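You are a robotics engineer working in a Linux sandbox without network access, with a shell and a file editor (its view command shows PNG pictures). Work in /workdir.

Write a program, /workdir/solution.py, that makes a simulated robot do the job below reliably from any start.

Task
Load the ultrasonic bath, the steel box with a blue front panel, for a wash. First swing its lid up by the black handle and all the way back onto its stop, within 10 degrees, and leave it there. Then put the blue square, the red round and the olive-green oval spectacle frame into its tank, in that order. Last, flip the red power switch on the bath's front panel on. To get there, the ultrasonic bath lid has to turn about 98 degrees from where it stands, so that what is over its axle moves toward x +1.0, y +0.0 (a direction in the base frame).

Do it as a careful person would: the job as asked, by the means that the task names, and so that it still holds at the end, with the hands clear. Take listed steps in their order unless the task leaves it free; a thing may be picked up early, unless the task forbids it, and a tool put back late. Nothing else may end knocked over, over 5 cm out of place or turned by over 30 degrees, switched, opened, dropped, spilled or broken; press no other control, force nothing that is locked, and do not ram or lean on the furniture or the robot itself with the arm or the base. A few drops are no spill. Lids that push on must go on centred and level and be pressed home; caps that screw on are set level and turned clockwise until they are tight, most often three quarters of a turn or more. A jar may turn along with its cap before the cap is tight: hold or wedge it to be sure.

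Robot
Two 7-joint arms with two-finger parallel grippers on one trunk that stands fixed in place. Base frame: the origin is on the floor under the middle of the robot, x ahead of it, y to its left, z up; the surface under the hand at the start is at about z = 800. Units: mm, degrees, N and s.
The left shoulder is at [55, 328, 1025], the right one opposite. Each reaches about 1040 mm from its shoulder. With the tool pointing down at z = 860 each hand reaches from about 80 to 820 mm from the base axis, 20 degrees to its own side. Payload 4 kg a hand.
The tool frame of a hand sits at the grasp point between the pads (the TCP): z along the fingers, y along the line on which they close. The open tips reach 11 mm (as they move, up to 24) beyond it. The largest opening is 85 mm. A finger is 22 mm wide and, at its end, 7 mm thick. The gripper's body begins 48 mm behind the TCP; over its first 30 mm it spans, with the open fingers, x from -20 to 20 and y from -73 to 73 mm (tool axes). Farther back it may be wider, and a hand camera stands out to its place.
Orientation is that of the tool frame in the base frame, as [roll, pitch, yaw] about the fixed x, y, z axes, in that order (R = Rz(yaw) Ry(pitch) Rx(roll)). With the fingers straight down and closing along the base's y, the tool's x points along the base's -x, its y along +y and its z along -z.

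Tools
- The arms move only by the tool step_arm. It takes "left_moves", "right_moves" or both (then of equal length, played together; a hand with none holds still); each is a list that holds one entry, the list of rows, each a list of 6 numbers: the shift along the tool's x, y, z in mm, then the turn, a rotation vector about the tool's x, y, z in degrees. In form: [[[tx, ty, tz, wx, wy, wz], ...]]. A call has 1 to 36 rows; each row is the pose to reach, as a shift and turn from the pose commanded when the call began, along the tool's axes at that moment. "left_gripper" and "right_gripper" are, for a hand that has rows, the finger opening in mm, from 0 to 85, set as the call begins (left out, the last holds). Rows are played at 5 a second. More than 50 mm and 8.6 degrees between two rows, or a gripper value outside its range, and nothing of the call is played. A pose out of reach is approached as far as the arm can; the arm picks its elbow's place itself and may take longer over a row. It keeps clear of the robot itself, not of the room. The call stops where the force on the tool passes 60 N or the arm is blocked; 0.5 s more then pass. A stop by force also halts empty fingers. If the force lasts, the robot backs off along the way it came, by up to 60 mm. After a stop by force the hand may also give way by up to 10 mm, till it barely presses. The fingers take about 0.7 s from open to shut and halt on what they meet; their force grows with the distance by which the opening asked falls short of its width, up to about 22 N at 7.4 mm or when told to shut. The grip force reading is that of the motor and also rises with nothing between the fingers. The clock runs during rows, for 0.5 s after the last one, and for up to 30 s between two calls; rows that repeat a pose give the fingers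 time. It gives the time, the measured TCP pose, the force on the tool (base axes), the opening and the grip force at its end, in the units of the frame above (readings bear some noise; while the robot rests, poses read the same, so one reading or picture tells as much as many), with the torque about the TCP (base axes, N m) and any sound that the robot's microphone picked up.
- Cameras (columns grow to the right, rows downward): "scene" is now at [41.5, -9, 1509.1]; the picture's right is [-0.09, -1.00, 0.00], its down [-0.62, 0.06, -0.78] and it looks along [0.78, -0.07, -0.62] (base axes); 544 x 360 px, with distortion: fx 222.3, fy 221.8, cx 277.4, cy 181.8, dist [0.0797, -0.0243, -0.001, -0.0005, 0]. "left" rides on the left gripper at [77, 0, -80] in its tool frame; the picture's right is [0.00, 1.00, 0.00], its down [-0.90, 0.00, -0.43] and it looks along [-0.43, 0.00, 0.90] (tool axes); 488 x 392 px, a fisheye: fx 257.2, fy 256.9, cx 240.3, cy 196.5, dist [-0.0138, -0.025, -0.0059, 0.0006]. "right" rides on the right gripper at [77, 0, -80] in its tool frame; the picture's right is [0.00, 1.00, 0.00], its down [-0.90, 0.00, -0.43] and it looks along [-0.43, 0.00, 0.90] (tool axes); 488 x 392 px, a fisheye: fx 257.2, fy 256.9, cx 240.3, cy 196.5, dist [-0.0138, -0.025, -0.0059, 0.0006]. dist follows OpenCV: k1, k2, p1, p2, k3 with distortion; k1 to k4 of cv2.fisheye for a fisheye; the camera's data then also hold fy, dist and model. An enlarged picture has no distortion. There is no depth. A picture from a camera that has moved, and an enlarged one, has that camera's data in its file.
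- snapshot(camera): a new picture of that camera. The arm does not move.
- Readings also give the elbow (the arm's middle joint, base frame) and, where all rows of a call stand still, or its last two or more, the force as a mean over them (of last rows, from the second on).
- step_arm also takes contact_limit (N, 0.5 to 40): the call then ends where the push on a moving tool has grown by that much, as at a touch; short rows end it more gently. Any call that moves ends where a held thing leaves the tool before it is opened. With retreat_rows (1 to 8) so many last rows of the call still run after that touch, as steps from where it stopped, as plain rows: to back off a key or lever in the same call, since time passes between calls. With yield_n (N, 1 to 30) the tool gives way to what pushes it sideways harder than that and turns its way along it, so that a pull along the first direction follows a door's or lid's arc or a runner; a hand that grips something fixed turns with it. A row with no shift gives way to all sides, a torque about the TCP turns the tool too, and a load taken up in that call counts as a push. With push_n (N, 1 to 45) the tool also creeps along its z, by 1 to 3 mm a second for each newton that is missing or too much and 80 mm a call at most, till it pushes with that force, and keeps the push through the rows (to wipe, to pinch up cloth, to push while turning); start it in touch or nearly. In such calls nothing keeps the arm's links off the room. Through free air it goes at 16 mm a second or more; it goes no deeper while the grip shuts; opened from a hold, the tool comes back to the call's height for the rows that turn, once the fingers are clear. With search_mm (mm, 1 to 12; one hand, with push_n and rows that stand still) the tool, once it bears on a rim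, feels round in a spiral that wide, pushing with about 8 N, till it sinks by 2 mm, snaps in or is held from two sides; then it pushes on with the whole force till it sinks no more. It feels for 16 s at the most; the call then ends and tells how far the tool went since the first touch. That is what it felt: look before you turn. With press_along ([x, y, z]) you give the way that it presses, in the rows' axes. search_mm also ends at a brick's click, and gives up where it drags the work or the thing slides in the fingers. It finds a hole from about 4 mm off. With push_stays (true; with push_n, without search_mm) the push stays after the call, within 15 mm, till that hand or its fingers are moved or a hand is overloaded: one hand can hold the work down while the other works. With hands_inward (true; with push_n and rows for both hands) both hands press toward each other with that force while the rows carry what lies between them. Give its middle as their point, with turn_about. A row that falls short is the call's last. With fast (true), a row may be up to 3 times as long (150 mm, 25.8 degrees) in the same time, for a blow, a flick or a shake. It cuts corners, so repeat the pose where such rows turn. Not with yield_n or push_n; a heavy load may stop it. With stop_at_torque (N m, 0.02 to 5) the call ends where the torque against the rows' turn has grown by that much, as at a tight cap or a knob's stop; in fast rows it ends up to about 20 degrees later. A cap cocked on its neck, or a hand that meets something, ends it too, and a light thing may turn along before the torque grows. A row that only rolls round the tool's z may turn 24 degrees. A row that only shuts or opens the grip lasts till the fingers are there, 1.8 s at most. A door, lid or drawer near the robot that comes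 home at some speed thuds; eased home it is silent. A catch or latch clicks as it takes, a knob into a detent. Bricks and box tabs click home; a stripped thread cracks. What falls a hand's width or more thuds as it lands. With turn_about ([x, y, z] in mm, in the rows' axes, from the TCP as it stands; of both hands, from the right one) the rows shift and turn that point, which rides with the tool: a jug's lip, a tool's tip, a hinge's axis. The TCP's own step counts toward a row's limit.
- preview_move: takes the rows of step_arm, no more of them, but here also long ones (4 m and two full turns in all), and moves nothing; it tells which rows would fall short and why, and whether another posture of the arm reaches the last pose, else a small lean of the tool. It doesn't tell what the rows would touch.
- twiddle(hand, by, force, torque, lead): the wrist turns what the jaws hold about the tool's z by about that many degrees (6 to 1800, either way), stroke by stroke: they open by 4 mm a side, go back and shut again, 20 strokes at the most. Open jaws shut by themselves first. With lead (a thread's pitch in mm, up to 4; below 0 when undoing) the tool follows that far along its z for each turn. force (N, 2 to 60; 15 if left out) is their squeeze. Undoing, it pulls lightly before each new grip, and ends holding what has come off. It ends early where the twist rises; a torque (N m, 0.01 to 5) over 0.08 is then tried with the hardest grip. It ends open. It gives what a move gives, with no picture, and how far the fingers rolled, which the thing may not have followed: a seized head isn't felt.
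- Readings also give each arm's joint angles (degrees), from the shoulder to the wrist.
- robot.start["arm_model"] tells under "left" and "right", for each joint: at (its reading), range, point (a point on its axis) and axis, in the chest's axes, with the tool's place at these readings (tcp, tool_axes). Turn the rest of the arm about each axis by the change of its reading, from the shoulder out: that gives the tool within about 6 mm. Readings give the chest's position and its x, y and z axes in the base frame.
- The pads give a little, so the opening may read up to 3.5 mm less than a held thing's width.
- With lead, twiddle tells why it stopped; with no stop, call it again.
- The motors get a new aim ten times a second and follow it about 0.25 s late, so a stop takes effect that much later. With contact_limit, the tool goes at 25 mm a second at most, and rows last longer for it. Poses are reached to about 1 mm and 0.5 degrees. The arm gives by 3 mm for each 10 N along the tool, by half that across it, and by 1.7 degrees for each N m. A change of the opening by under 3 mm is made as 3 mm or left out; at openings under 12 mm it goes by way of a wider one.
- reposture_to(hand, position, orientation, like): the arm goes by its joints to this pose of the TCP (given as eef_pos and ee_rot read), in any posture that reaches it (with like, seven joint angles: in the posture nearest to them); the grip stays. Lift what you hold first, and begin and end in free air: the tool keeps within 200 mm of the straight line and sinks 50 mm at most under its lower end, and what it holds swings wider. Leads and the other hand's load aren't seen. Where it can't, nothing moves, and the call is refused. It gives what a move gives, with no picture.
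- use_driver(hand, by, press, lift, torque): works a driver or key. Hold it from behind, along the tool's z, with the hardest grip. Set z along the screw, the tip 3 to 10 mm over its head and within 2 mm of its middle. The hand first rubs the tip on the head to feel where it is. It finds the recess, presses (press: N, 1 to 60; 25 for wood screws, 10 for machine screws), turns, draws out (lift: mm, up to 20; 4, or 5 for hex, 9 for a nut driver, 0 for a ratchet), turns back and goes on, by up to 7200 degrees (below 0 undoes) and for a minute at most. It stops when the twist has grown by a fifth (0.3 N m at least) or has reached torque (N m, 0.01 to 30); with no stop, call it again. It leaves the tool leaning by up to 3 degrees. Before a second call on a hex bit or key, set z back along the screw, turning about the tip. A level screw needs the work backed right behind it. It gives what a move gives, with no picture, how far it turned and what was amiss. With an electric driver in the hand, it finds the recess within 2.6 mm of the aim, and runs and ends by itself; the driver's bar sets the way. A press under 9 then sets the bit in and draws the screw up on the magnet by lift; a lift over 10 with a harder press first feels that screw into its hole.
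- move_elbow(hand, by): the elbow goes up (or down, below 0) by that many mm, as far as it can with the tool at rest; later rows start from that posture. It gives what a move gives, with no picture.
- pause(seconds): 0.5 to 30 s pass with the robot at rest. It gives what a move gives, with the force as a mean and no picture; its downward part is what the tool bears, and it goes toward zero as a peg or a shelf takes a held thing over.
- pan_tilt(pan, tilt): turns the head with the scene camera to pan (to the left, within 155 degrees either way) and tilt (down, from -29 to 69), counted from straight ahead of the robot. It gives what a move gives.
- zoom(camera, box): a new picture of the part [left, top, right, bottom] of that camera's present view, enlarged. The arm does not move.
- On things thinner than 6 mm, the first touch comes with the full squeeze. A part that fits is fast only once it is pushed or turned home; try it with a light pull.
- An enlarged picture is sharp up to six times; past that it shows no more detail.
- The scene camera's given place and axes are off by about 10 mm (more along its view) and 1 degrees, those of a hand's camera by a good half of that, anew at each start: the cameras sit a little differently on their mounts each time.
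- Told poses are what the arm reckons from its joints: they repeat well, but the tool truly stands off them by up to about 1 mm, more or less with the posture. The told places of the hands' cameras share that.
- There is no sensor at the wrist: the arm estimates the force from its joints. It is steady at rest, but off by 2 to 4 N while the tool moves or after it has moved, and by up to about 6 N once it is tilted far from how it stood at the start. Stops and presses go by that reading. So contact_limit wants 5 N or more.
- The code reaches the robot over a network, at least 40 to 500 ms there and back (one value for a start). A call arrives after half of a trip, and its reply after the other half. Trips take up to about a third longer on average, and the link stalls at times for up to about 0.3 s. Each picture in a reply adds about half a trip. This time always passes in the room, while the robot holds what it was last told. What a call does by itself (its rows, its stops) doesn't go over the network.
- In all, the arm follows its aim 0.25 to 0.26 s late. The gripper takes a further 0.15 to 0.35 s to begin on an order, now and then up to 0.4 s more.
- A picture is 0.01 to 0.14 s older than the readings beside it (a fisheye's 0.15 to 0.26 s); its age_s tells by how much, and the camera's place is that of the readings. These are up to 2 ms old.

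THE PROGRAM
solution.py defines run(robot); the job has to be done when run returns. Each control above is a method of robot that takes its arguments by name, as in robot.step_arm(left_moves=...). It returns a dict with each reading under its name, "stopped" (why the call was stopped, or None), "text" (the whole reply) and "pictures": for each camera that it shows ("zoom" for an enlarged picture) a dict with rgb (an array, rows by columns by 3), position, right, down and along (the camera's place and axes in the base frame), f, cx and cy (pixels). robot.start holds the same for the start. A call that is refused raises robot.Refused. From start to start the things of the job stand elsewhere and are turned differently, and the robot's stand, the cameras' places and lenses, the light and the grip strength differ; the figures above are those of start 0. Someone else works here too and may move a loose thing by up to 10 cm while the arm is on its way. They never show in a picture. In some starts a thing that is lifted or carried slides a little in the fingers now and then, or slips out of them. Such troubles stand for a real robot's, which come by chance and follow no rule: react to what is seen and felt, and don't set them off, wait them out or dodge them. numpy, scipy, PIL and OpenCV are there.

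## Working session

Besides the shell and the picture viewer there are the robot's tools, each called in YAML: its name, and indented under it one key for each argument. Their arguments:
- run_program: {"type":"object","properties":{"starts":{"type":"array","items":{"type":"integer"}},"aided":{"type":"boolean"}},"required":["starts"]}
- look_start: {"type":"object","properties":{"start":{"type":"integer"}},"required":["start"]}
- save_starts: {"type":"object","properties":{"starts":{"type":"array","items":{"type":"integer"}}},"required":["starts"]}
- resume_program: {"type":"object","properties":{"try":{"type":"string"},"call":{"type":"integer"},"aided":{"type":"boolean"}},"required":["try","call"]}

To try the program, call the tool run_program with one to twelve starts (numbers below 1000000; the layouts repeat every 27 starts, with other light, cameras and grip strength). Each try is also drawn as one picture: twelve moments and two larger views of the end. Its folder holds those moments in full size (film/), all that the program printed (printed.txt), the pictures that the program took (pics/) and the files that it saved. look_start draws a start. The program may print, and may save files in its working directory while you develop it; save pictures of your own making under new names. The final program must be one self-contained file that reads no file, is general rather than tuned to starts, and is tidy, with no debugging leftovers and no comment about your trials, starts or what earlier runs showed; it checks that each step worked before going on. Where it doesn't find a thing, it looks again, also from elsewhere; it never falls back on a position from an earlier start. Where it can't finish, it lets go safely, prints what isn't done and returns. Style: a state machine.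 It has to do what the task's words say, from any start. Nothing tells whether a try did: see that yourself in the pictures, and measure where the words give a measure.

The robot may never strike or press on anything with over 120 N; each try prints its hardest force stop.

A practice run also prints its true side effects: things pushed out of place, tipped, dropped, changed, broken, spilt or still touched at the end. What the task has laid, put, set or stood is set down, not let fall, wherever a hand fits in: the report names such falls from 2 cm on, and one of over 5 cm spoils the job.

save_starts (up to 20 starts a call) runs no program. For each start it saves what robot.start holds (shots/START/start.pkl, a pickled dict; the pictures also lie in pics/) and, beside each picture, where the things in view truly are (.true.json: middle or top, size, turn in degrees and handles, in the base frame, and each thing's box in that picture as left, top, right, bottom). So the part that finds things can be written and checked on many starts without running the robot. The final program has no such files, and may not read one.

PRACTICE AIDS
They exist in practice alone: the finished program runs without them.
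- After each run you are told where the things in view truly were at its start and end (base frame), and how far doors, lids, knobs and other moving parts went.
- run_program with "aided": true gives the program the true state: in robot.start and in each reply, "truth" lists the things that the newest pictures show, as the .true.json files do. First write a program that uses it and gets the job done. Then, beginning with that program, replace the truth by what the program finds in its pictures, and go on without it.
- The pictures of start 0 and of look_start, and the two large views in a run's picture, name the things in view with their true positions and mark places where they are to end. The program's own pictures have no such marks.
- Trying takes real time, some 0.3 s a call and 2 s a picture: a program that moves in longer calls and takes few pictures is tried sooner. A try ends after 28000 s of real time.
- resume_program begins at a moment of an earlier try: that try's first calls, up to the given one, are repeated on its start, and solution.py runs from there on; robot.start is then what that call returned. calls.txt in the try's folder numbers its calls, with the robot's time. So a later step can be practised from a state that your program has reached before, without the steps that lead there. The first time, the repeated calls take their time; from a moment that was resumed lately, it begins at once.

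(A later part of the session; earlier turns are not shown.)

View /tmp/m0.png

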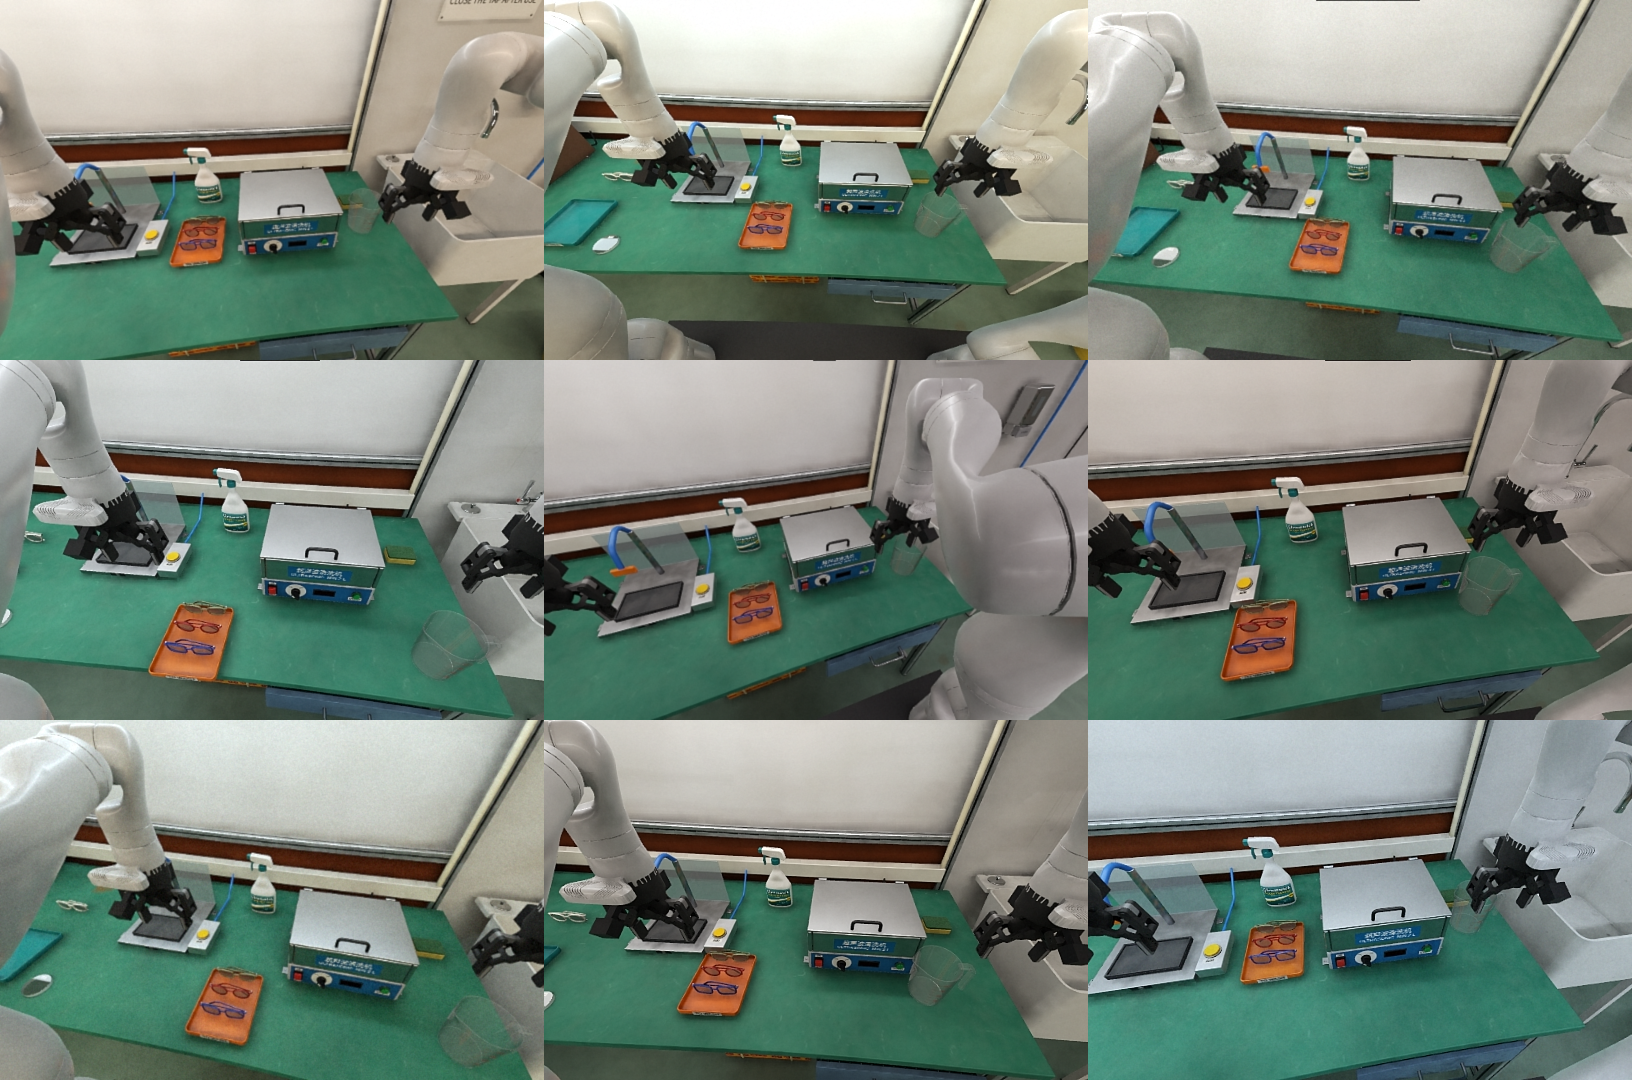

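```bash
cd /workdir; cat > solution.py <<'E'
import numpy as np, json
from scipy.spatial.transform import Rotation as Rot
def run(robot):
    print([m for m in dir(robot) if not m.startswith('_')])
    print(json.dumps(robot.start.get('truth'))[:300])
    r=robot.zoom(camera='scene',box=[225,155,360,265])
    print({k:v for k,v in r.items() if k not in('pictures','truth')})
    print({c:{a:(b if a!='rgb' else b.shape) for a,b in p.items()} for c,p in r['pictures'].items()})
    robot.zoom(camera='scene',box=[155,205,245,275])
    robot.zoom(camera='scene',box=[235,225,295,265])
    robot.zoom(camera='left',box=[130,200,250,310])
    r=robot.step_arm(left_moves=[[[-40,-20,0,0,0,0],[-80,-40,0,0,0,0],[-120,-60,20,0,0,0],[-160,-80,40,0,0,0],[-200,-100,60,0,0,0],[-230,-105,90,0,0,0],[-250,-105,130,0,0,0]]])
    print({k:v for k,v in r.items() if k not in('pictures','truth')})
    print({c:{a:(b if a!='rgb' else b.shape) for a,b in p.items()} for c,p in r['pictures'].items()})
    r=robot.snapshot(camera='left')
    print({k:v for k,v in r.items() if k not in('pictures','truth')})
    r=robot.zoom(camera='left',box=[130,100,350,300])
    print({c:{a:(b if a!='rgb' else b.shape) for a,b in p.items()} for c,p in r['pictures'].items()})
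    r=robot.preview_move(left_moves=[[[-400,0,0,0,0,0],[-600,0,0,0,0,0]]])
    print(r)
E
```

```text
(no output)
```

run_program:
  starts: [0]
  aided: true

```text
start 0: the program ran to its end; ended at 3 s after 8 calls; force stops 0; side effects: none; picture: runs/003_start0/film.png
truly, at the start (base frame, mm): ultrasonic bath lid middle [663.0, -100.0, 985.0], turned to -0.0 degrees (shut 0.0, open 98.0); square spectacle frame middle [585.0, 230.0, 825.0], turned -90.0 degrees; round spectacle frame middle [645.0, 230.0, 827.0], turned -90.0 degrees; oval spectacle frame middle [706.0, 230.0, 824.0], turned -90.0 degrees; ultrasonic bath power switch middle [526.0, 35.0, 845.0], turned to -0.0 degrees (shut 0.0, open 20.0); ultrasonic bath start button middle [528.0, -220.0, 856.0], slid to -0.0 (shut 0.0, open 4.0); measuring jug middle [639.0, -420.0, 872.0], turned -90.0 degrees; right temple middle [591.0, 226.0, 830.0], turned to 0.0 degrees (shut 0.0, open 90.0); left temple middle [600.0, 233.0, 830.0], turned to 8.0 degrees (shut 8.0, open 90.0); blow-off stand air button middle [635.0, 400.0, 846.0], slid to -0.0 (shut 0.0, open 4.0); unwashed dish middle [619.0, 230.0, 811.0], turned -90.0 degrees; right temple middle [651.0, 226.0, 830.0], turned to 0.0 degrees (shut 0.0, open 90.0); left temple middle [660.0, 233.0, 830.0], turned to 8.0 degrees (shut 8.0, open 90.0); ultrasonic bath timer middle [523.0, -38.0, 847.0], turned to 0.0 degrees (shut 0.0, open 90.0)
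truly, at the end (base frame, mm): ultrasonic bath lid middle [663.0, -100.0, 985.0], turned to -0.0 degrees (shut 0.0, open 98.0); square spectacle frame middle [585.0, 230.0, 825.0], turned -90.0 degrees; round spectacle frame middle [645.0, 230.0, 827.0], turned -90.0 degrees; oval spectacle frame middle [706.0, 230.0, 824.0], turned -90.0 degrees; ultrasonic bath power switch middle [526.0, 35.0, 845.0], turned to -0.0 degrees (shut 0.0, open 20.0); left temple middle [600.0, 233.0, 830.0], turned to 8.0 degrees (shut 8.0, open 90.0); right temple middle [651.0, 226.0, 830.0], turned to 0.0 degrees (shut 0.0, open 90.0); right temple middle [591.0, 226.0, 830.0], turned to 0.0 degrees (shut 0.0, open 90.0); left temple middle [660.0, 233.0, 830.0], turned to 8.0 degrees (shut 8.0, open 90.0); right temple middle [711.0, 226.0, 829.0], turned to -0.0 degrees (shut 0.0, open 90.0); unwashed dish middle [619.0, 230.0, 811.0], turned -90.0 degrees; left temple middle [721.0, 233.0, 829.0], turned to 8.0 degrees (shut 8.0, open 90.0); blow-off stand air button middle [635.0, 400.0, 846.0], slid to -0.0 (shut 0.0, open 4.0); spray bottle middle [865.0, 230.0, 935.0], turned -90.0 degrees; ultrasonic bath timer middle [523.0, -38.0, 847.0], turned to 0.0 degrees (shut 0.0, open 90.0); ultrasonic bath start button middle [528.0, -220.0, 856.0], slid to -0.0 (shut 0.0, open 4.0)
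truly, parts that move: ultrasonic bath lid turns from 0 (shut) to 98 (open) degrees: -0 at the start, -0 to -0 on the way, -0 at the end; ultrasonic bath power switch turns from 0 (shut) to 20 (open) degrees: -0 at the start, -0 to -0 on the way, -0 at the end; ultrasonic bath start button slides from 0 (shut) to 4 (open) mm: -0 at the start, -0 to -0 on the way, -0 at the end; right temple turns from 0 (shut) to 90 (open) degrees: 0 at the start, 0 to 0 on the way, 0 at the end; left temple turns from 8 (shut) to 90 (open) degrees: 8 at the start, 8 to 8 on the way, 8 at the end; blow-off stand air button slides from 0 (shut) to 4 (open) mm: -0 at the start, -0 to -0 on the way, -0 at the end; right temple turns from 0 (shut) to 90 (open) degrees: 0 at the start, 0 to 0 on the way, 0 at the end; left temple turns from 8 (shut) to 90 (open) degrees: 8 at the start, 8 to 8 on the way, 8 at the end
.0], 'size': [137.0, 13.0, 40.0], 'yaw': -90.0, 'tilt': 1, 'foot_top_z': [804.0, 844.0]}, {'name': 'ultrasonic bath power switch', 'centre': [526.0, 35.0, 845.0], 'handles': [[520.0, 35.0, 857.0]], 'moves': 'turns', 'axis': [0.0, 1.0, 0.0], 'pivot': [529.0, 35.0, 846.0], 'now': -0.0, 'shut_open': [0.0, 20.0]}, {'name': 'left temple', 'centre': [600.0, 233.0, 830.0], 'handles': [[600.0, 233.0, 836.0]], 'moves': 'turns', 'axis': [0.0, 0.0, -1.0], 'pivot': [591.0, 164.0, 836.0], 'now': 8.0, 'shut_open': [8.0, 90.0]}, {'name': 'right temple', 'centre': [651.0, 226.0, 830.0], 'handles': [[651.0, 226.0, 836.0]], 'moves': 'turns', 'axis': [0.0, 0.0, 1.0], 'pivot': [651.0, 296.0, 836.0], 'now': 0.0, 'shut_open': [0.0, 90.0]}, {'name': 'right temple', 'centre': [591.0, 226.0, 830.0], 'handles': [[591.0, 226.0, 836.0]], 'moves': 'turns', 'axis': [0.0, 0.0, 1.0], 'pivot': [591.0, 296.0, 836.0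], 'now': 0.0, 'shut_open': [0.0, 90.0]}, {'name': 'left temple', 'centre': [660.0, 233.0, 830.0], 'handles': [[660.0, 233.0, 836.0]], 'moves': 'turns', 'axis': [0.0, 0.0, -1.0], 'pivot': [651.0, 164.0, 836.0], 'now': 8.0, 'shut_open': [8.0, 90.0]}, {'name': 'right temple', 'centre': [711.0, 226.0, 829.0], 'handles': [[711.0, 226.0, 836.0]], 'moves': 'turns', 'axis': [0.02, 0.0, 1.0], 'pivot': [711.0, 296.0, 836.0], 'now': -0.0, 'shut_open': [0.0, 90.0]}, {'name': 'unwashed dish', 'centre': [619.0, 230.0, 811.0], 'size': [170.0, 200.0, 22.0], 'yaw': -90.0, 'tilt': 0, 'foot_top_z': [800.0, 822.0]}, {'name': 'left temple', 'centre': [721.0, 233.0, 829.0], 'handles': [[721.0, 233.0, 836.0]], 'moves': 'turns', 'axis': [-0.02, 0.0, -1.0], 'pivot': [711.0, 164.0, 836.0], 'now': 8.0, 'shut_open': [8.0, 90.0]}, {'name': 'blow-off stand air button', 'centre': [635.0, 400.0, 846.0], 'handles': [[635.0, 400.0, 851.0]], 'moves': 'slides', 'axis': [0.0, 0.0, -1.0], 'now': -0.0, 'shut_open': [0.0, 4.0]}, {'name': 'spray bottle trigger', 'centre': [865.0, 267.0, 1025.0], 'handles': [[865.0, 274.0, 1020.0]], 'moves': 'turns', 'axis': [-1.0, 0.0, 0.0], 'pivot': [865.0, 263.0, 1048.0], 'now': -0.0, 'shut_open': [0.0, 20.0]}, {'name': 'spray bottle', 'centre': [865.0, 230.0, 935.0], 'size': [111.0, 58.0, 270.0], 'yaw': -90.0, 'tilt': 0, 'foot_top_z': [800.0, 1070.0]}, {'name': 'ultrasonic bath timer', 'centre': [523.0, -38.0, 847.0], 'handles': [[514.0, -38.0, 847.0]], 'moves': 'turns', 'axis': [1.0, 0.0, 0.0], 'pivot': [534.0, -38.0, 847.0], 'now': 0.0, 'shut_open': [0.0, 90.0]}], 'pictures': {}}
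```

```bash
cd /workdir; ls -R runs/003_start0; cat runs/003_start0/calls.txt; cut -c1-1800 runs/003_start0/printed.txt
```

```text
runs/003_start0:
calls.txt
film
film.png
pics
printed.txt
solution.py

runs/003_start0/film:
00_0s.png
01_0s.png
02_0s.png
03_0s.png
04_0s.png
05_0s.png
06_3s.png
07_3s.png
08_3s.png
09_3s.png
10_3s.png
11_3s.png

runs/003_start0/pics:
000_left.json
000_left.png
000_right.json
000_right.png
000_scene.json
000_scene.png
001_zoom.json
001_zoom.png
002_zoom.json
002_zoom.png
003_zoom.json
003_zoom.png
004_zoom.json
004_zoom.png
006_left.json
006_left.png
007_zoom.json
007_zoom.png
1 0.1 s zoom
2 0.2 s zoom
3 0.3 s zoom
4 0.4 s zoom
5 2.4 s step_arm
6 2.4 s snapshot
7 2.5 s zoom
8 2.6 s preview_move
['Refused', 'start']
[{"name": "ultrasonic bath lid", "centre": [663.0, -100.0, 985.0], "handles": [[549.0, -100.0, 1020.0]], "moves": "turns", "axis": [0.0, 1.0, 0.0], "pivot": [797.0, -100.0, 988.0], "now": -0.0, "shut_open": [0.0, 98.0]}, {"name": "square spectacle frame", "centre": [585.0, 230.0, 825.0], "size": [13
{'stopped': None, 'text': '3.28 times; it has an f, cx and cy of its own', '3.28 times; it has an f, cx and cy of its own': ''}
{'zoom': {'position': array([  41.5,   -9. , 1509.1]), 'right': array([-0.0915, -0.9958,  0.    ]), 'down': array([-0.6186,  0.0568, -0.7837]), 'along': array([ 0.7804, -0.0717, -0.6212]), 'f': 728.7, 'cx': 223.3, 'cy': 87.7, 'age_s': 0.036, 'rgb': (358, 544, 3)}}
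{'stopped': None, 'text': "t: 2.4\nleft_eef_pos: [624.5, 230.5, 999.5]\nleft_ee_rot: [179.9, -0.1, -180.0]\nleft_force: [1.8, -0.6, 0.5]\nleft_ft_torque: [0.04, 0.08, -0.04]\nleft_grip_width: 85.2\nleft_finger_force: 0.0\nleft_joint angles: [-145.5, -52.4, -107.7, 58.1, -49.3, 96.9, -160.0]\nleft_elbow: [330.0, 127.9, 1277.1]\nright_eef_pos: [374.2, -335.3, 1129.6]\nright_ee_rot: [-180.0, 0.2, 179.9]\nright_force: [0.0, -0.5, 0.0]\nright_ft_torque: [0.08, 0.01, -0.05]\nright_grip_width: 85.2\nright_finger_force: 0.1\nright_joint angles: [-70.4, 25.2, -101.8, 89.8, 24.9, 95.0, 149.7]\nright_elbow: [106.0, -498.3, 1408.1]\nleft joints allow a turn about the tool's z of: [360.0, -20.0]\nchest position: [-0.2, -0.2, 1024.8]\nchest axes: [[1.0, 0.0, 0.0], [0.0, 1.0, 0.0], [0.0, 0.0, 1.0]]\nhead pan, tilt: [-5.2, 38.4]", 't': 2.4, 'left_eef_pos': [624.5, 230.5, 999.5], 'left_ee_rot': [179.9, -0.1, -180.0], 'left_force': [1.8, -0.6, 0.5], 'left_ft_torque': [0.04, 0.08, -0.04], 'left_grip_width': 85.2, 'left_finger_force': 0.0, 'left_joint angles': [-145.5, -52.4, -107.7, 58.1, -49.3, 96.9, -160.0], 'left_elbow': [330.0, 127.9, 1277.1], 'right_eef_pos': [374.2, -335.3, 1129.6], 'right_ee_rot': [-180.0, 0.2, 179.9], 'right_force': [0.0, -0.5, 0.0], 'right_ft_torque': [0.08, 0.01, -0.05], 'right_grip_width': 85.2, 'right_finger_force': 0.1, 'right_joint angles': [-70.4, 25.2, -101.8, 89.8, 24.9, 95.0, 149.7], 'right_elbow': [106.0, -498.3, 1408.1], "left joints allow a turn about the tool's z of": [360.0, -20.0], 'chest position': [-0.2, -0.2, 1024.8], 'chest axes': [[1.0, 0.0, 0.0], [0.0, 1.0, 0.0], [0.0, 0.0, 1.0]], 'head pan, tilt': [-5.2, 38.4]}
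{}
{'stopped': None, 'text': 'taken', 'taken': ''}
{'zoom': {'position': array([ 546.6,  230.1, 1078. ]), 'right': array([8.e-04, 1.e+00, 1.e-03]), 'down': array([ 0.9035, -0.0012,  0.4285]), 'along': array([ 4.285e-01,  6.000e-04, -9.035e-01]), 'f': 498.1, 'cx': 244.6, 'cy': 234.9, 'age_s': 0.219, 'rgb': (488, 488, 3)}}
{'stopped': None, 'text': 'left hand would fall short: row 1, 2 (row 1: joint 7 at its end (1 is at the shoulder); short by 306.0 mm and 0.0 degrees; no clear posture reaches the last pose from here)', 'left hand would fall short': 'row 1, 2 (row 1: joint 7 at its end (1 is at the shoulder); short by 306.0 mm and 0.0 degrees; no clear posture reaches the last pose from here)', 'truth': [{'name': 'ultrasonic bath lid', 'centre': [663.0, -100.0, 985.0], 'handles': [[549.0, -100.0, 1020.0]], 'moves': 'turns', 'axis': [0.0, 1.0, 0.0], 'pivot': [797.0, -100.0, 988.0], 'now': -0.0, 'shut_open': [0.0, 98.0]}, {'name': 'square spectacle frame', 'centre': [585.0, 230.0, 825.0], 'size': [137.0, 13.0, 43.0], 'yaw': -90.0, 'tilt': 0, 'foot_top_z': [804.0, 847.0]}, {'name': 'round spectacle frame', 'centre': [645.0, 230.0, 827.0], 'size': [137.0, 13.0, 47.0], 'yaw': -90.0, 'tilt': 0, 'foot_top_z': [804.0, 851.0]}, {'name': 'oval spectacle frame', 'centre': [706.0, 230.0, 824.0], 'size': [137.0, 13.0, 40.0], 'yaw': -90.0, 'tilt': 1, 'foot_top_z': [804.0, 844.0]}, {'name': 'ultrasonic bath power switch', 'centre': [526.0, 35.0, 845.0], 'handles': [[520.0, 35.0, 857.0]], 'moves': 'turns', 'axis': [0.0, 1.0, 0.0], 'pivot': [529.0, 35.0, 846.0], 'now': -0.0, 'shut_open': [0.0, 20.0]}, {'name': 'left temple', 'centre': [600.0, 233.0, 830.0], 'handles': [[600.0, 233.0, 836.0]], 'moves': 'turns', 'axis': [0.0, 0.0, -1.0], 'pivot': [591.0, 164.0, 836.0], 'now': 8.0, 'shut_open':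 [8.0, 90.0]}, {'name': 'right temple', 'centre': [651.0, 226.0, 830.0], 'handles': [[651.0, 226.0, 836.0]], 'moves': 'turns', 'axis': [0.0, 0.0, 1.0], 'pivot': [651.0, 296.0, 836.0], 'now': 0.0, 'shut_open': [0.0, 90.0]}, {'name': 'right temple', 'centre': [591.0, 226.0, 830.0], 'handles': [[591.0, 226.0, 836.0]], 'm
```

```bash
cd /workdir; cat > mont.py <<'E'
import sys
from PIL import Image, ImageDraw
def mont(files,out,cols=3,scale=1.0):
    ims=[Image.open(f).convert('RGB') for f in files]
    ims=[i.resize((int(i.width*scale),int(i.height*scale)),Image.LANCZOS) for i in ims]
    w=max(i.width for i in ims);h=max(i.height for i in ims)
    rows=(len(ims)+cols-1)//cols
    W=Image.new('RGB',(w*cols,h*rows))
    for k,i in enumerate(ims):
        W.paste(i,((k%cols)*w,(k//cols)*h))
        ImageDraw.Draw(W).text(((k%cols)*w+3,(k//cols)*h+3),'/'.join(files[k].split('/')[-3:]),fill=(255,255,0))
    W.save(out)
if __name__=='__main__':
    mont(sys.argv[4:],sys.argv[1],int(sys.argv[2]),float(sys.argv[3]))
E
python3 mont.py /tmp/m.png 3 1 runs/003_start0/pics/00[1-7]*.png
```

```text
(no output)
```

View /tmp/m.png

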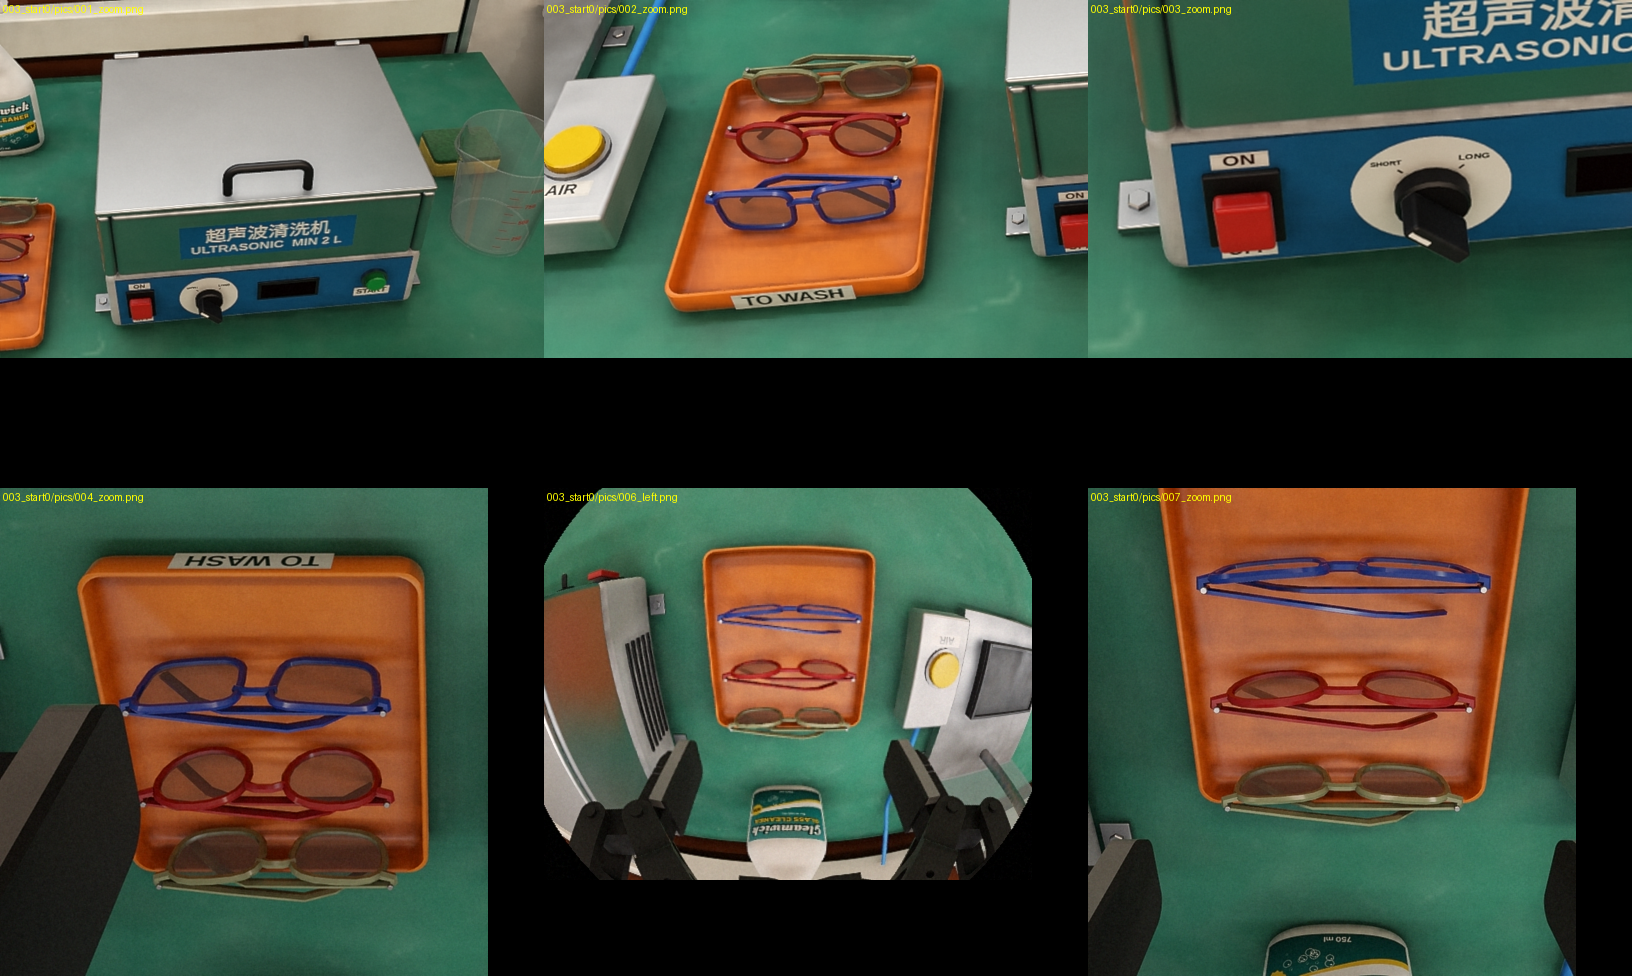

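```bash
cd /workdir; mkdir -p dev; cat > dev/lib.py <<'E'
import numpy as np, json, pickle
from scipy.spatial.transform import Rotation as Rot
np.set_printoptions(precision=1,suppress=True,linewidth=200)
def unit(v):
    v=np.asarray(v,float); return v/np.linalg.norm(v)
def axes(z,y):
    z=unit(z); y=np.asarray(y,float); y=unit(y-z*(y@z)); return np.column_stack([np.cross(y,z),y,z])
class Arm:
    def __init__(s,robot,side,st):
        s.r=robot;s.side=side;s.st=st;s.sync()
    def read(s):
        d=s.st['last']
        return np.array(d[s.side+'_eef_pos']),Rot.from_euler('xyz',d[s.side+'_ee_rot'],degrees=True).as_matrix()
    def sync(s):
        s.p,s.R=s.read()
    def rows(s,poses,mm=40,deg=7.5):
        out=[];p,R=s.p,s.R
        for q,Q in poses:
            q=np.asarray(q,float)
            w=Rot.from_matrix(R.T@Q).as_rotvec()
            n=max(1,int(np.ceil(max(np.linalg.norm(q-p)/mm,np.degrees(np.linalg.norm(w))/deg))))
            for i in range(1,n+1):
                out.append((p+(q-p)*i/n,R@Rot.from_rotvec(w*i/n).as_matrix()))
            p,R=q,Q
        return out
    def rel(s,ps):
        return [[*map(float,s.R.T@(q-s.p)),*map(float,Rot.from_matrix(s.R.T@Q).as_rotvec(degrees=True))] for q,Q in ps]
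    def go(s,poses,grip=None,mm=40,deg=7.5,tag='',**kw):
        ps=s.rows(poses,mm,deg)
        while ps:
            c,ps=ps[:36],ps[36:]
            a={s.side+'_moves':[s.rel(c)]}
            if grip is not None:a[s.side+'_gripper']=grip
            d=s.r.step_arm(**a,**kw); s.st['last']=d
            s.p,s.R=c[-1]
            p,R=s.read()
            extra=[l for l in d['text'].split('\n') if not l.startswith(('left_','right_','t:','chest','head')) and 'joints allow' not in l]
            print(tag,s.side,'t',d['t'],'pos',p,'err',p-s.p,'%.1f'%np.degrees(Rot.from_matrix(R.T@s.R).magnitude()),'F',d[s.side+'_force'],'w',d[s.side+'_grip_width'],d[s.side+'_finger_force'],'q',np.round(d[s.side+'_joint angles']),d['stopped'],extra)
            if d['stopped']:
                s.sync();return d
        return d
    def hold(s,grip=None,n=1,**kw):
        return s.go([(s.p,s.R)]*n,grip,**kw)
def thing(d,name):
    for t in d['truth']:
        if t['name']==name:return t
E
cat > dev/e1.py <<'E'
def run(robot):
    st={'last':robot.start}
    R_=Arm(robot,'right',st);L_=Arm(robot,'left',st)
    lid=thing(robot.start,'ultrasonic bath lid')
    H=np.array(lid['handles'][0]);P=np.array(lid['pivot'])
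    a=np.radians(45)
    z=np.array([np.cos(a),0,-np.sin(a)])
    Q=axes(z,[-np.sin(a),0,-np.cos(a)])
    print(Q)
    hp=lambda th:P+Rot.from_euler('y',th,degrees=True).apply(H-P)
    R_.go([(H-110*z,Q)],grip=32,tag='pre')
    robot.snapshot(camera='right')
    robot.zoom(camera='scene',box=[235,130,370,240])
    R_.go([(H-10*z,Q)],tag='in',contact_limit=10)
    robot.snapshot(camera='right')
    R_.hold(grip=0,n=5,tag='grip')
    for th in [10,20,30,40,50,60,50,60,65,70]:
        R_.go([(hp(th-5)-10*z,Q),(hp(th)-10*z,Q),(hp(th)-10*z,Q),(hp(th)-10*z,Q)],tag=f'th{th}',mm=25)
        print('   now',thing(st['last'],'ultrasonic bath lid')['now'])
    robot.snapshot(camera='right')
    robot.snapshot(camera='scene')
    R_.hold(grip=24,n=8,tag='loose')
    print('   now',thing(st['last'],'ultrasonic bath lid')['now'])
    robot.zoom(camera='scene',box=[225,60,380,260])
E
cat dev/lib.py dev/e1.py > solution.py
```

```text
(no output)
```

run_program:
  starts: [0]
  aided: true

```text
start 0: the program ran to its end; ended at 24 s after 20 calls; force stops 0; side effects: none; picture: runs/004_start0/film.png
truly, at the start (base frame, mm): ultrasonic bath lid middle [663.0, -100.0, 985.0], turned to -0.0 degrees (shut 0.0, open 98.0); square spectacle frame middle [585.0, 230.0, 825.0], turned -90.0 degrees; round spectacle frame middle [645.0, 230.0, 827.0], turned -90.0 degrees; oval spectacle frame middle [706.0, 230.0, 824.0], turned -90.0 degrees; ultrasonic bath power switch middle [526.0, 35.0, 845.0], turned to -0.0 degrees (shut 0.0, open 20.0); ultrasonic bath start button middle [528.0, -220.0, 856.0], slid to -0.0 (shut 0.0, open 4.0); measuring jug middle [639.0, -420.0, 872.0], turned -90.0 degrees; right temple middle [591.0, 226.0, 830.0],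 turned to 0.0 degrees (shut 0.0, open 90.0); left temple middle [600.0, 233.0, 830.0], turned to 8.0 degrees (shut 8.0, open 90.0); blow-off stand air button middle [635.0, 400.0, 846.0], slid to -0.0 (shut 0.0, open 4.0); unwashed dish middle [619.0, 230.0, 811.0], turned -90.0 degrees; right temple middle [651.0, 226.0, 830.0], turned to 0.0 degrees (shut 0.0, open 90.0); left temple middle [660.0, 233.0, 830.0], turned to 8.0 degrees (shut 8.0, open 90.0); ultrasonic bath timer middle [523.0, -38.0, 847.0], turned to 0.0 degrees (shut 0.0, open 90.0)
truly, at the end (base frame, mm): ultrasonic bath lid middle [663.0, -100.0, 985.0], turned to -0.0 degrees (shut 0.0, open 98.0); square spectacle frame middle [585.0, 230.0, 825.0], turned -90.0 degrees; round spectacle frame middle [645.0, 230.0, 827.0], turned -90.0 degrees; oval spectacle frame middle [706.0, 230.0, 824.0], turned -90.0 degrees; ultrasonic bath power switch middle [526.0, 35.0, 845.0], turned to -0.0 degrees (shut 0.0, open 20.0); ultrasonic bath timer middle [523.0, -38.0, 847.0], turned to 0.0 degrees (shut 0.0, open 90.0); ultrasonic bath start button middle [528.0, -220.0, 856.0], slid to -0.0 (shut 0.0, open 4.0); right temple middle [591.0, 226.0, 830.0], turned to 0.0 degrees (shut 0.0, open 90.0); left temple middle [600.0, 233.0, 830.0], turned to 8.0 degrees (shut 8.0, open 90.0); measuring jug middle [639.0, -420.0, 872.0], turned -90.0 degrees; blow-off stand air button middle [635.0, 400.0, 846.0], slid to -0.0 (shut 0.0, open 4.0); unwashed dish middle [619.0, 230.0, 811.0], turned -90.0 degrees; right temple middle [651.0, 226.0, 830.0], turned to 0.0 degrees (shut 0.0, open 90.0); left temple middle [660.0, 233.0, 830.0], turned to 8.0 degrees (shut 8.0, open 90.0)
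truly, parts that move: ultrasonic bath lid turns from 0 (shut) to 98 (open) degrees: -0 at the start, -0 to 13 on the way, -0 at the end; ultrasonic bath power switch turns from 0 (shut) to 20 (open) degrees: -0 at the start, -0 to -0 on the way, -0 at the end; ultrasonic bath start button slides from 0 (shut) to 4 (open) mm: -0 at the start, -0 to -0 on the way, -0 at the end; right temple turns from 0 (shut) to 90 (open) degrees: 0 at the start, 0 to 0 on the way, 0 at the end; left temple turns from 8 (shut) to 90 (open) degrees: 8 at the start, 8 to 8 on the way, 8 at the end; blow-off stand air button slides from 0 (shut) to 4 (open) mm: -0 at the start, -0 to -0 on the way, -0 at the end; right temple turns from 0 (shut) to 90 (open) degrees: 0 at the start, 0 to 0 on the way, 0 at the end; left temple turns from 8 (shut) to 90 (open) degrees: 8 at the start, 8 to 8 on the way, 8 at the end
0 degrees)']
   now 12.5
th40 right t 14.6 pos [ 554.3 -100.7 1081.1] err [-66.2  -0.7 -97.9] 0.9 F [-4.1, -0.8, -1.1] w 9.6 21.8 q [-14.  48. -99. 104.  92.  90. 175.] None ['right hand out of reach, approached as far as the arm can: row 1 (row 1: joint 7 at its end (1 is at the shoulder); short by 21.0 mm and 0.0 degrees)']
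   now 12.6
th50 right t 15.3 pos [ 554.4 -100.7 1081.4] err [-100.6   -0.7 -124.2] 0.9 F [-4.1, -0.9, -1.1] w 9.6 22.0 q [-14.  48. -99. 104.  92.  90. 175.] None ['right hand out of reach, approached as far as the arm can: row 1 (row 1: joint 7 at its end (1 is at the shoulder); short by 21.0 mm and 0.0 degrees)']
   now 12.7
th60 right t 16.1 pos [ 554.9 -100.6 1082.8] err [-138.7   -0.6 -143. ] 0.9 F [-6.1, -1.0, -0.4] w 9.6 22.0 q [-14.  48. -99. 104.  92.  90. 175.] None ['right hand out of reach, approached as far as the arm can: row 1 (row 1: joint 7 at its end (1 is at the shoulder); short by 21.0 mm and 0.0 degrees)']
   now 13.0
th50 right t 17.3 pos [ 515.6 -101.3 1058.5] err [-139.4   -1.3 -147.1] 0.9 F [2.0, -1.7, -0.1] w 0.0 17.8 q [-13.  46. -99. 112.  91.  90. 167.] stopped in row 4 (right hand): the held thing left the tool; the commanded pose is now the measured one ['heard: thud', 'stopped in row 4 (right hand): the held thing left the tool; the commanded pose is now the measured one']
   now -0.0
th60 right t 18.5 pos [ 550.6 -103.5 1092.9] err [-143.    -3.5 -132.9] 1.6 F [2.7, -0.5, -0.8] w 0.0 17.2 q [-15.  44. -97. 103.  88.  86. 176.] None ['right hand out of reach, approached as far as the arm can: row 3 (row 3: joint 7 at its end (1 is at the shoulder); short by 26.0 mm and 1.0 degrees)']
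   now -0.0
th65 right t 19.4 pos [ 553.1 -102.7 1093.8] err [-161.    -2.7 -139.6] 1.6 F [2.7, -1.2, -0.6] w 0.0 17.5 q [ -14.   47. -100.  103.   91.   91.  176.] None ['right hand out of reach, approached as far as the arm can: row 2 (row 2: joint 7 at its end (1 is at the shoulder); short by 19.0 mm and 0.0 degrees)']
   now -0.0
th70 right t 20.4 pos [ 553.8 -102.7 1093.3] err [-181.4   -2.7 -145.8] 1.6 F [2.2, -1.6, -0.2] w 0.0 17.9 q [ -13.   49. -102.  103.   93.   93.  175.] None ['right hand out of reach, approached as far as the arm can: row 2 (row 2: joint 7 at its end (1 is at the shoulder); short by 21.0 mm and 0.0 degrees)']
   now -0.0
loose right t 23.4 pos [ 553.9 -102.8 1093.1] err [-181.3   -2.8 -146. ] 1.7 F [2.0, -1.6, -0.2] w 24.0 0.0 q [ -13.   49. -102.  103.   93.   93.  175.] None []
   now -0.0
```

```bash
cd /workdir; head -12 runs/004_start0/printed.txt | cut -c1-330; python3 mont.py /tmp/m.png 3 1 runs/004_start0/pics/00[1-9]*.png runs/004_start0/film/04*.png; ls runs/004_start0/film
```

```text
[[ 0.  -0.7  0.7]
 [-1.   0.   0. ]
 [-0.  -0.7 -0.7]]
pre right t 3.5 pos [ 470.9  -99.7 1097. ] err [-0.3  0.3 -0.8] 0.3 F [2.6, -1.9, -0.1] w 31.6 0.1 q [-20.  22. -90. 111.  71.  68. 174.] None []
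in right t 8.2 pos [ 542.   -99.5 1026.5] err [ 0.1  0.5 -0.6] 0.3 F [2.3, -1.2, 1.5] w 31.6 0.1 q [-10.  33. -75. 112.  86.  64. 168.] None []
grip right t 10.3 pos [ 541.8 -100.1 1027.2] err [-0.1 -0.1  0.1] 0.4 F [3.2, -1.3, 2.1] w 10.0 21.4 q [-10.  32. -75. 112.  85.  64. 167.] None []
th10 right t 11.9 pos [ 550.2 -100.3 1068.7] err [-1.1 -0.3 -0.9] 0.7 F [-0.4, -2.3, -2.9] w 10.0 21.6 q [-14.  34. -82. 106.  82.  70. 175.] None []
   now 9.6
th20 right t 13.0 pos [ 553.7 -100.3 1079.3] err [-14.1  -0.3 -30.7] 0.9 F [-2.8, -0.7, -1.1] w 9.6 22.0 q [-14.  45. -96. 104.  90.  86. 175.] None ['right hand out of reach, approached as far as the arm can: row 1 (row 1: joint 7 at its end (1 is at the shoulder); short by 11.0 mm and 1.0 degrees)']
   now 12.2
th30 right t 13.8 pos [ 554.2 -100.7 1080.9] err [-37.   -0.7 -65.9] 1.0 F [-3.0, -0.6, -0.7] w 9.6 21.4 q [-14.  48. -99. 104.  92.  90. 175.] None ['right hand out of reach, approached as far as the arm can: row 1 (row 1: joint 7 at its end (1 is at the shoulder); short by 21.0 mm and 0.0 degrees)']
   now 12.5
00_0s.png
01_0s.png
02_8s.png
03_8s.png
04_14s.png
05_14s.png
06_19s.png
07_19s.png
08_21s.png
09_21s.png
10_24s.png
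11_24s.png
```

View /tmp/m.png

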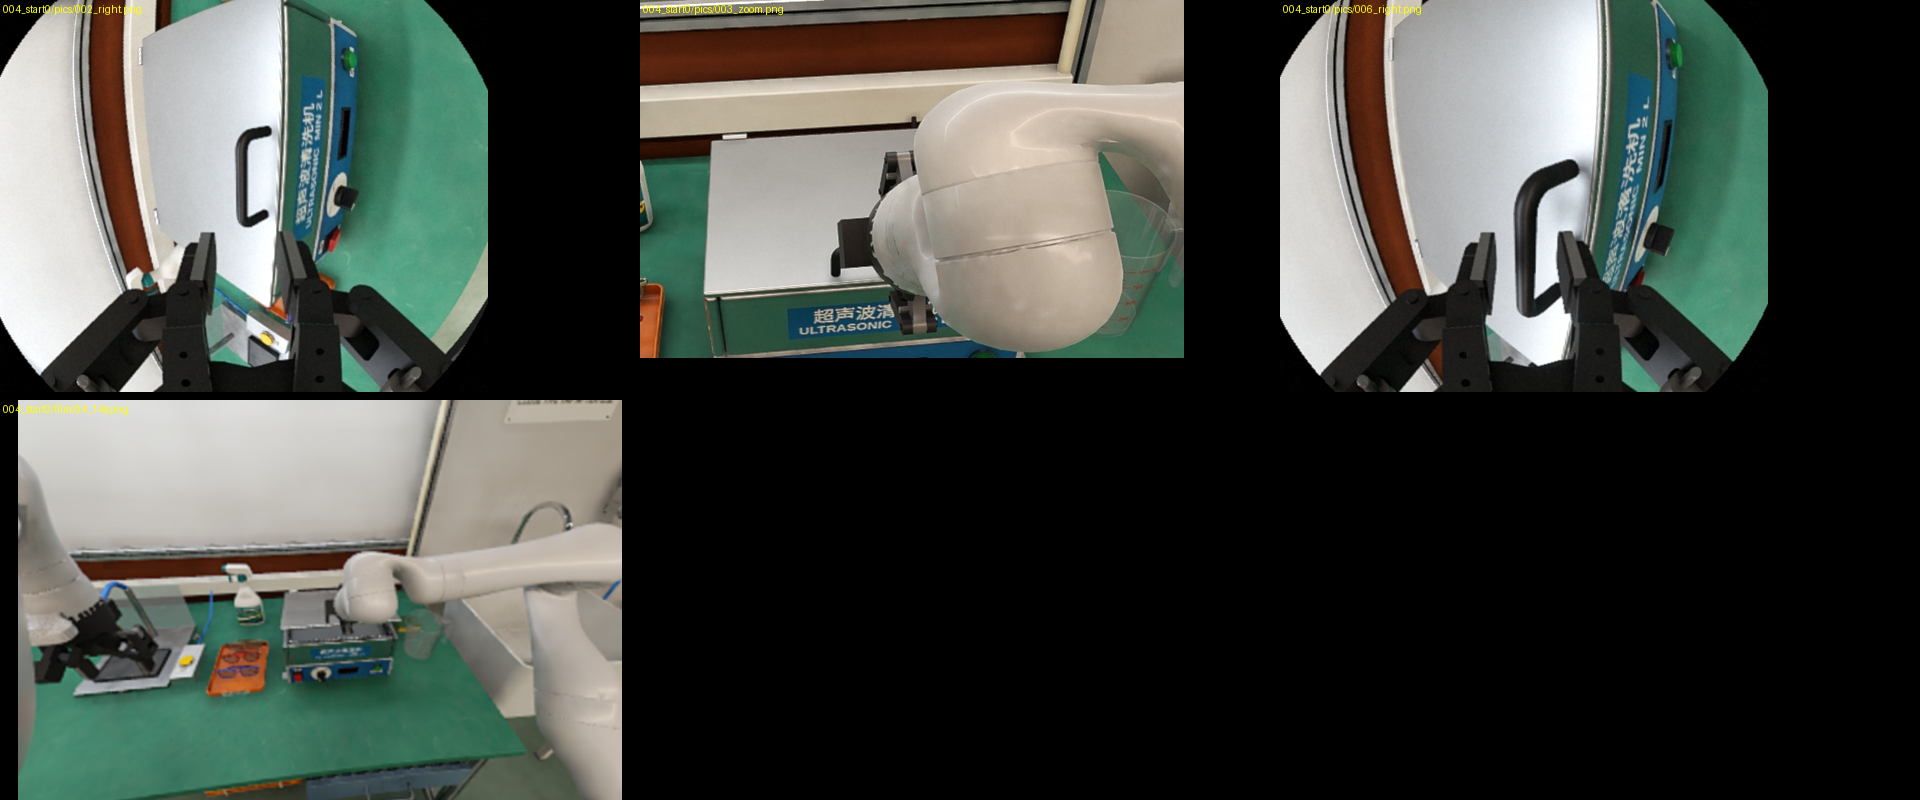

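```bash
cd /workdir; cat > dev/e1.py <<'E'
def run(robot):
    st={'last':robot.start}
    R_=Arm(robot,'right',st);L_=Arm(robot,'left',st)
    lid=thing(robot.start,'ultrasonic bath lid')
    H=np.array(lid['handles'][0]);P=np.array(lid['pivot'])
    def ori(a):
        a=np.radians(a)
        return axes([np.cos(a),0,-np.sin(a)],[np.sin(a),0,np.cos(a)])
    Q=ori(55);z=Q[:,2]
    hp=lambda th:P+Rot.from_euler('y',th,degrees=True).apply(H-P)
    R_.go([(H-110*z,Q)],grip=32,tag='pre')
    robot.snapshot(camera='right')
    R_.go([(H-13*z,Q)],tag='in',contact_limit=10)
    R_.hold(grip=0,n=5,tag='grip')
    last=0
    for th in [10,20,30,40,50,60,50,40,50,60,65,70,74]:
        R_.go([(hp((th+last)/2)-13*z,Q),(hp(th)-13*z,Q),(hp(th)-13*z,Q),(hp(th)-13*z,Q)],tag=f'th{th}',mm=25)
        last=th
        print('   now',thing(st['last'],'ultrasonic bath lid')['now'])
    robot.snapshot(camera='right')
    robot.zoom(camera='scene',box=[225,60,380,260])
    R_.hold(grip=20,n=8,tag='loose')
    print('   now',thing(st['last'],'ultrasonic bath lid')['now'])
    robot.snapshot(camera='right')
    T=hp(74)
    L_.go([(T+np.array([-60,190,-10]),axes([0.5,-1,0],[1,0,0]))],tag='look')
    robot.snapshot(camera='left')
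E
cat dev/lib.py dev/e1.py > solution.py
```

```text
(no output)
```

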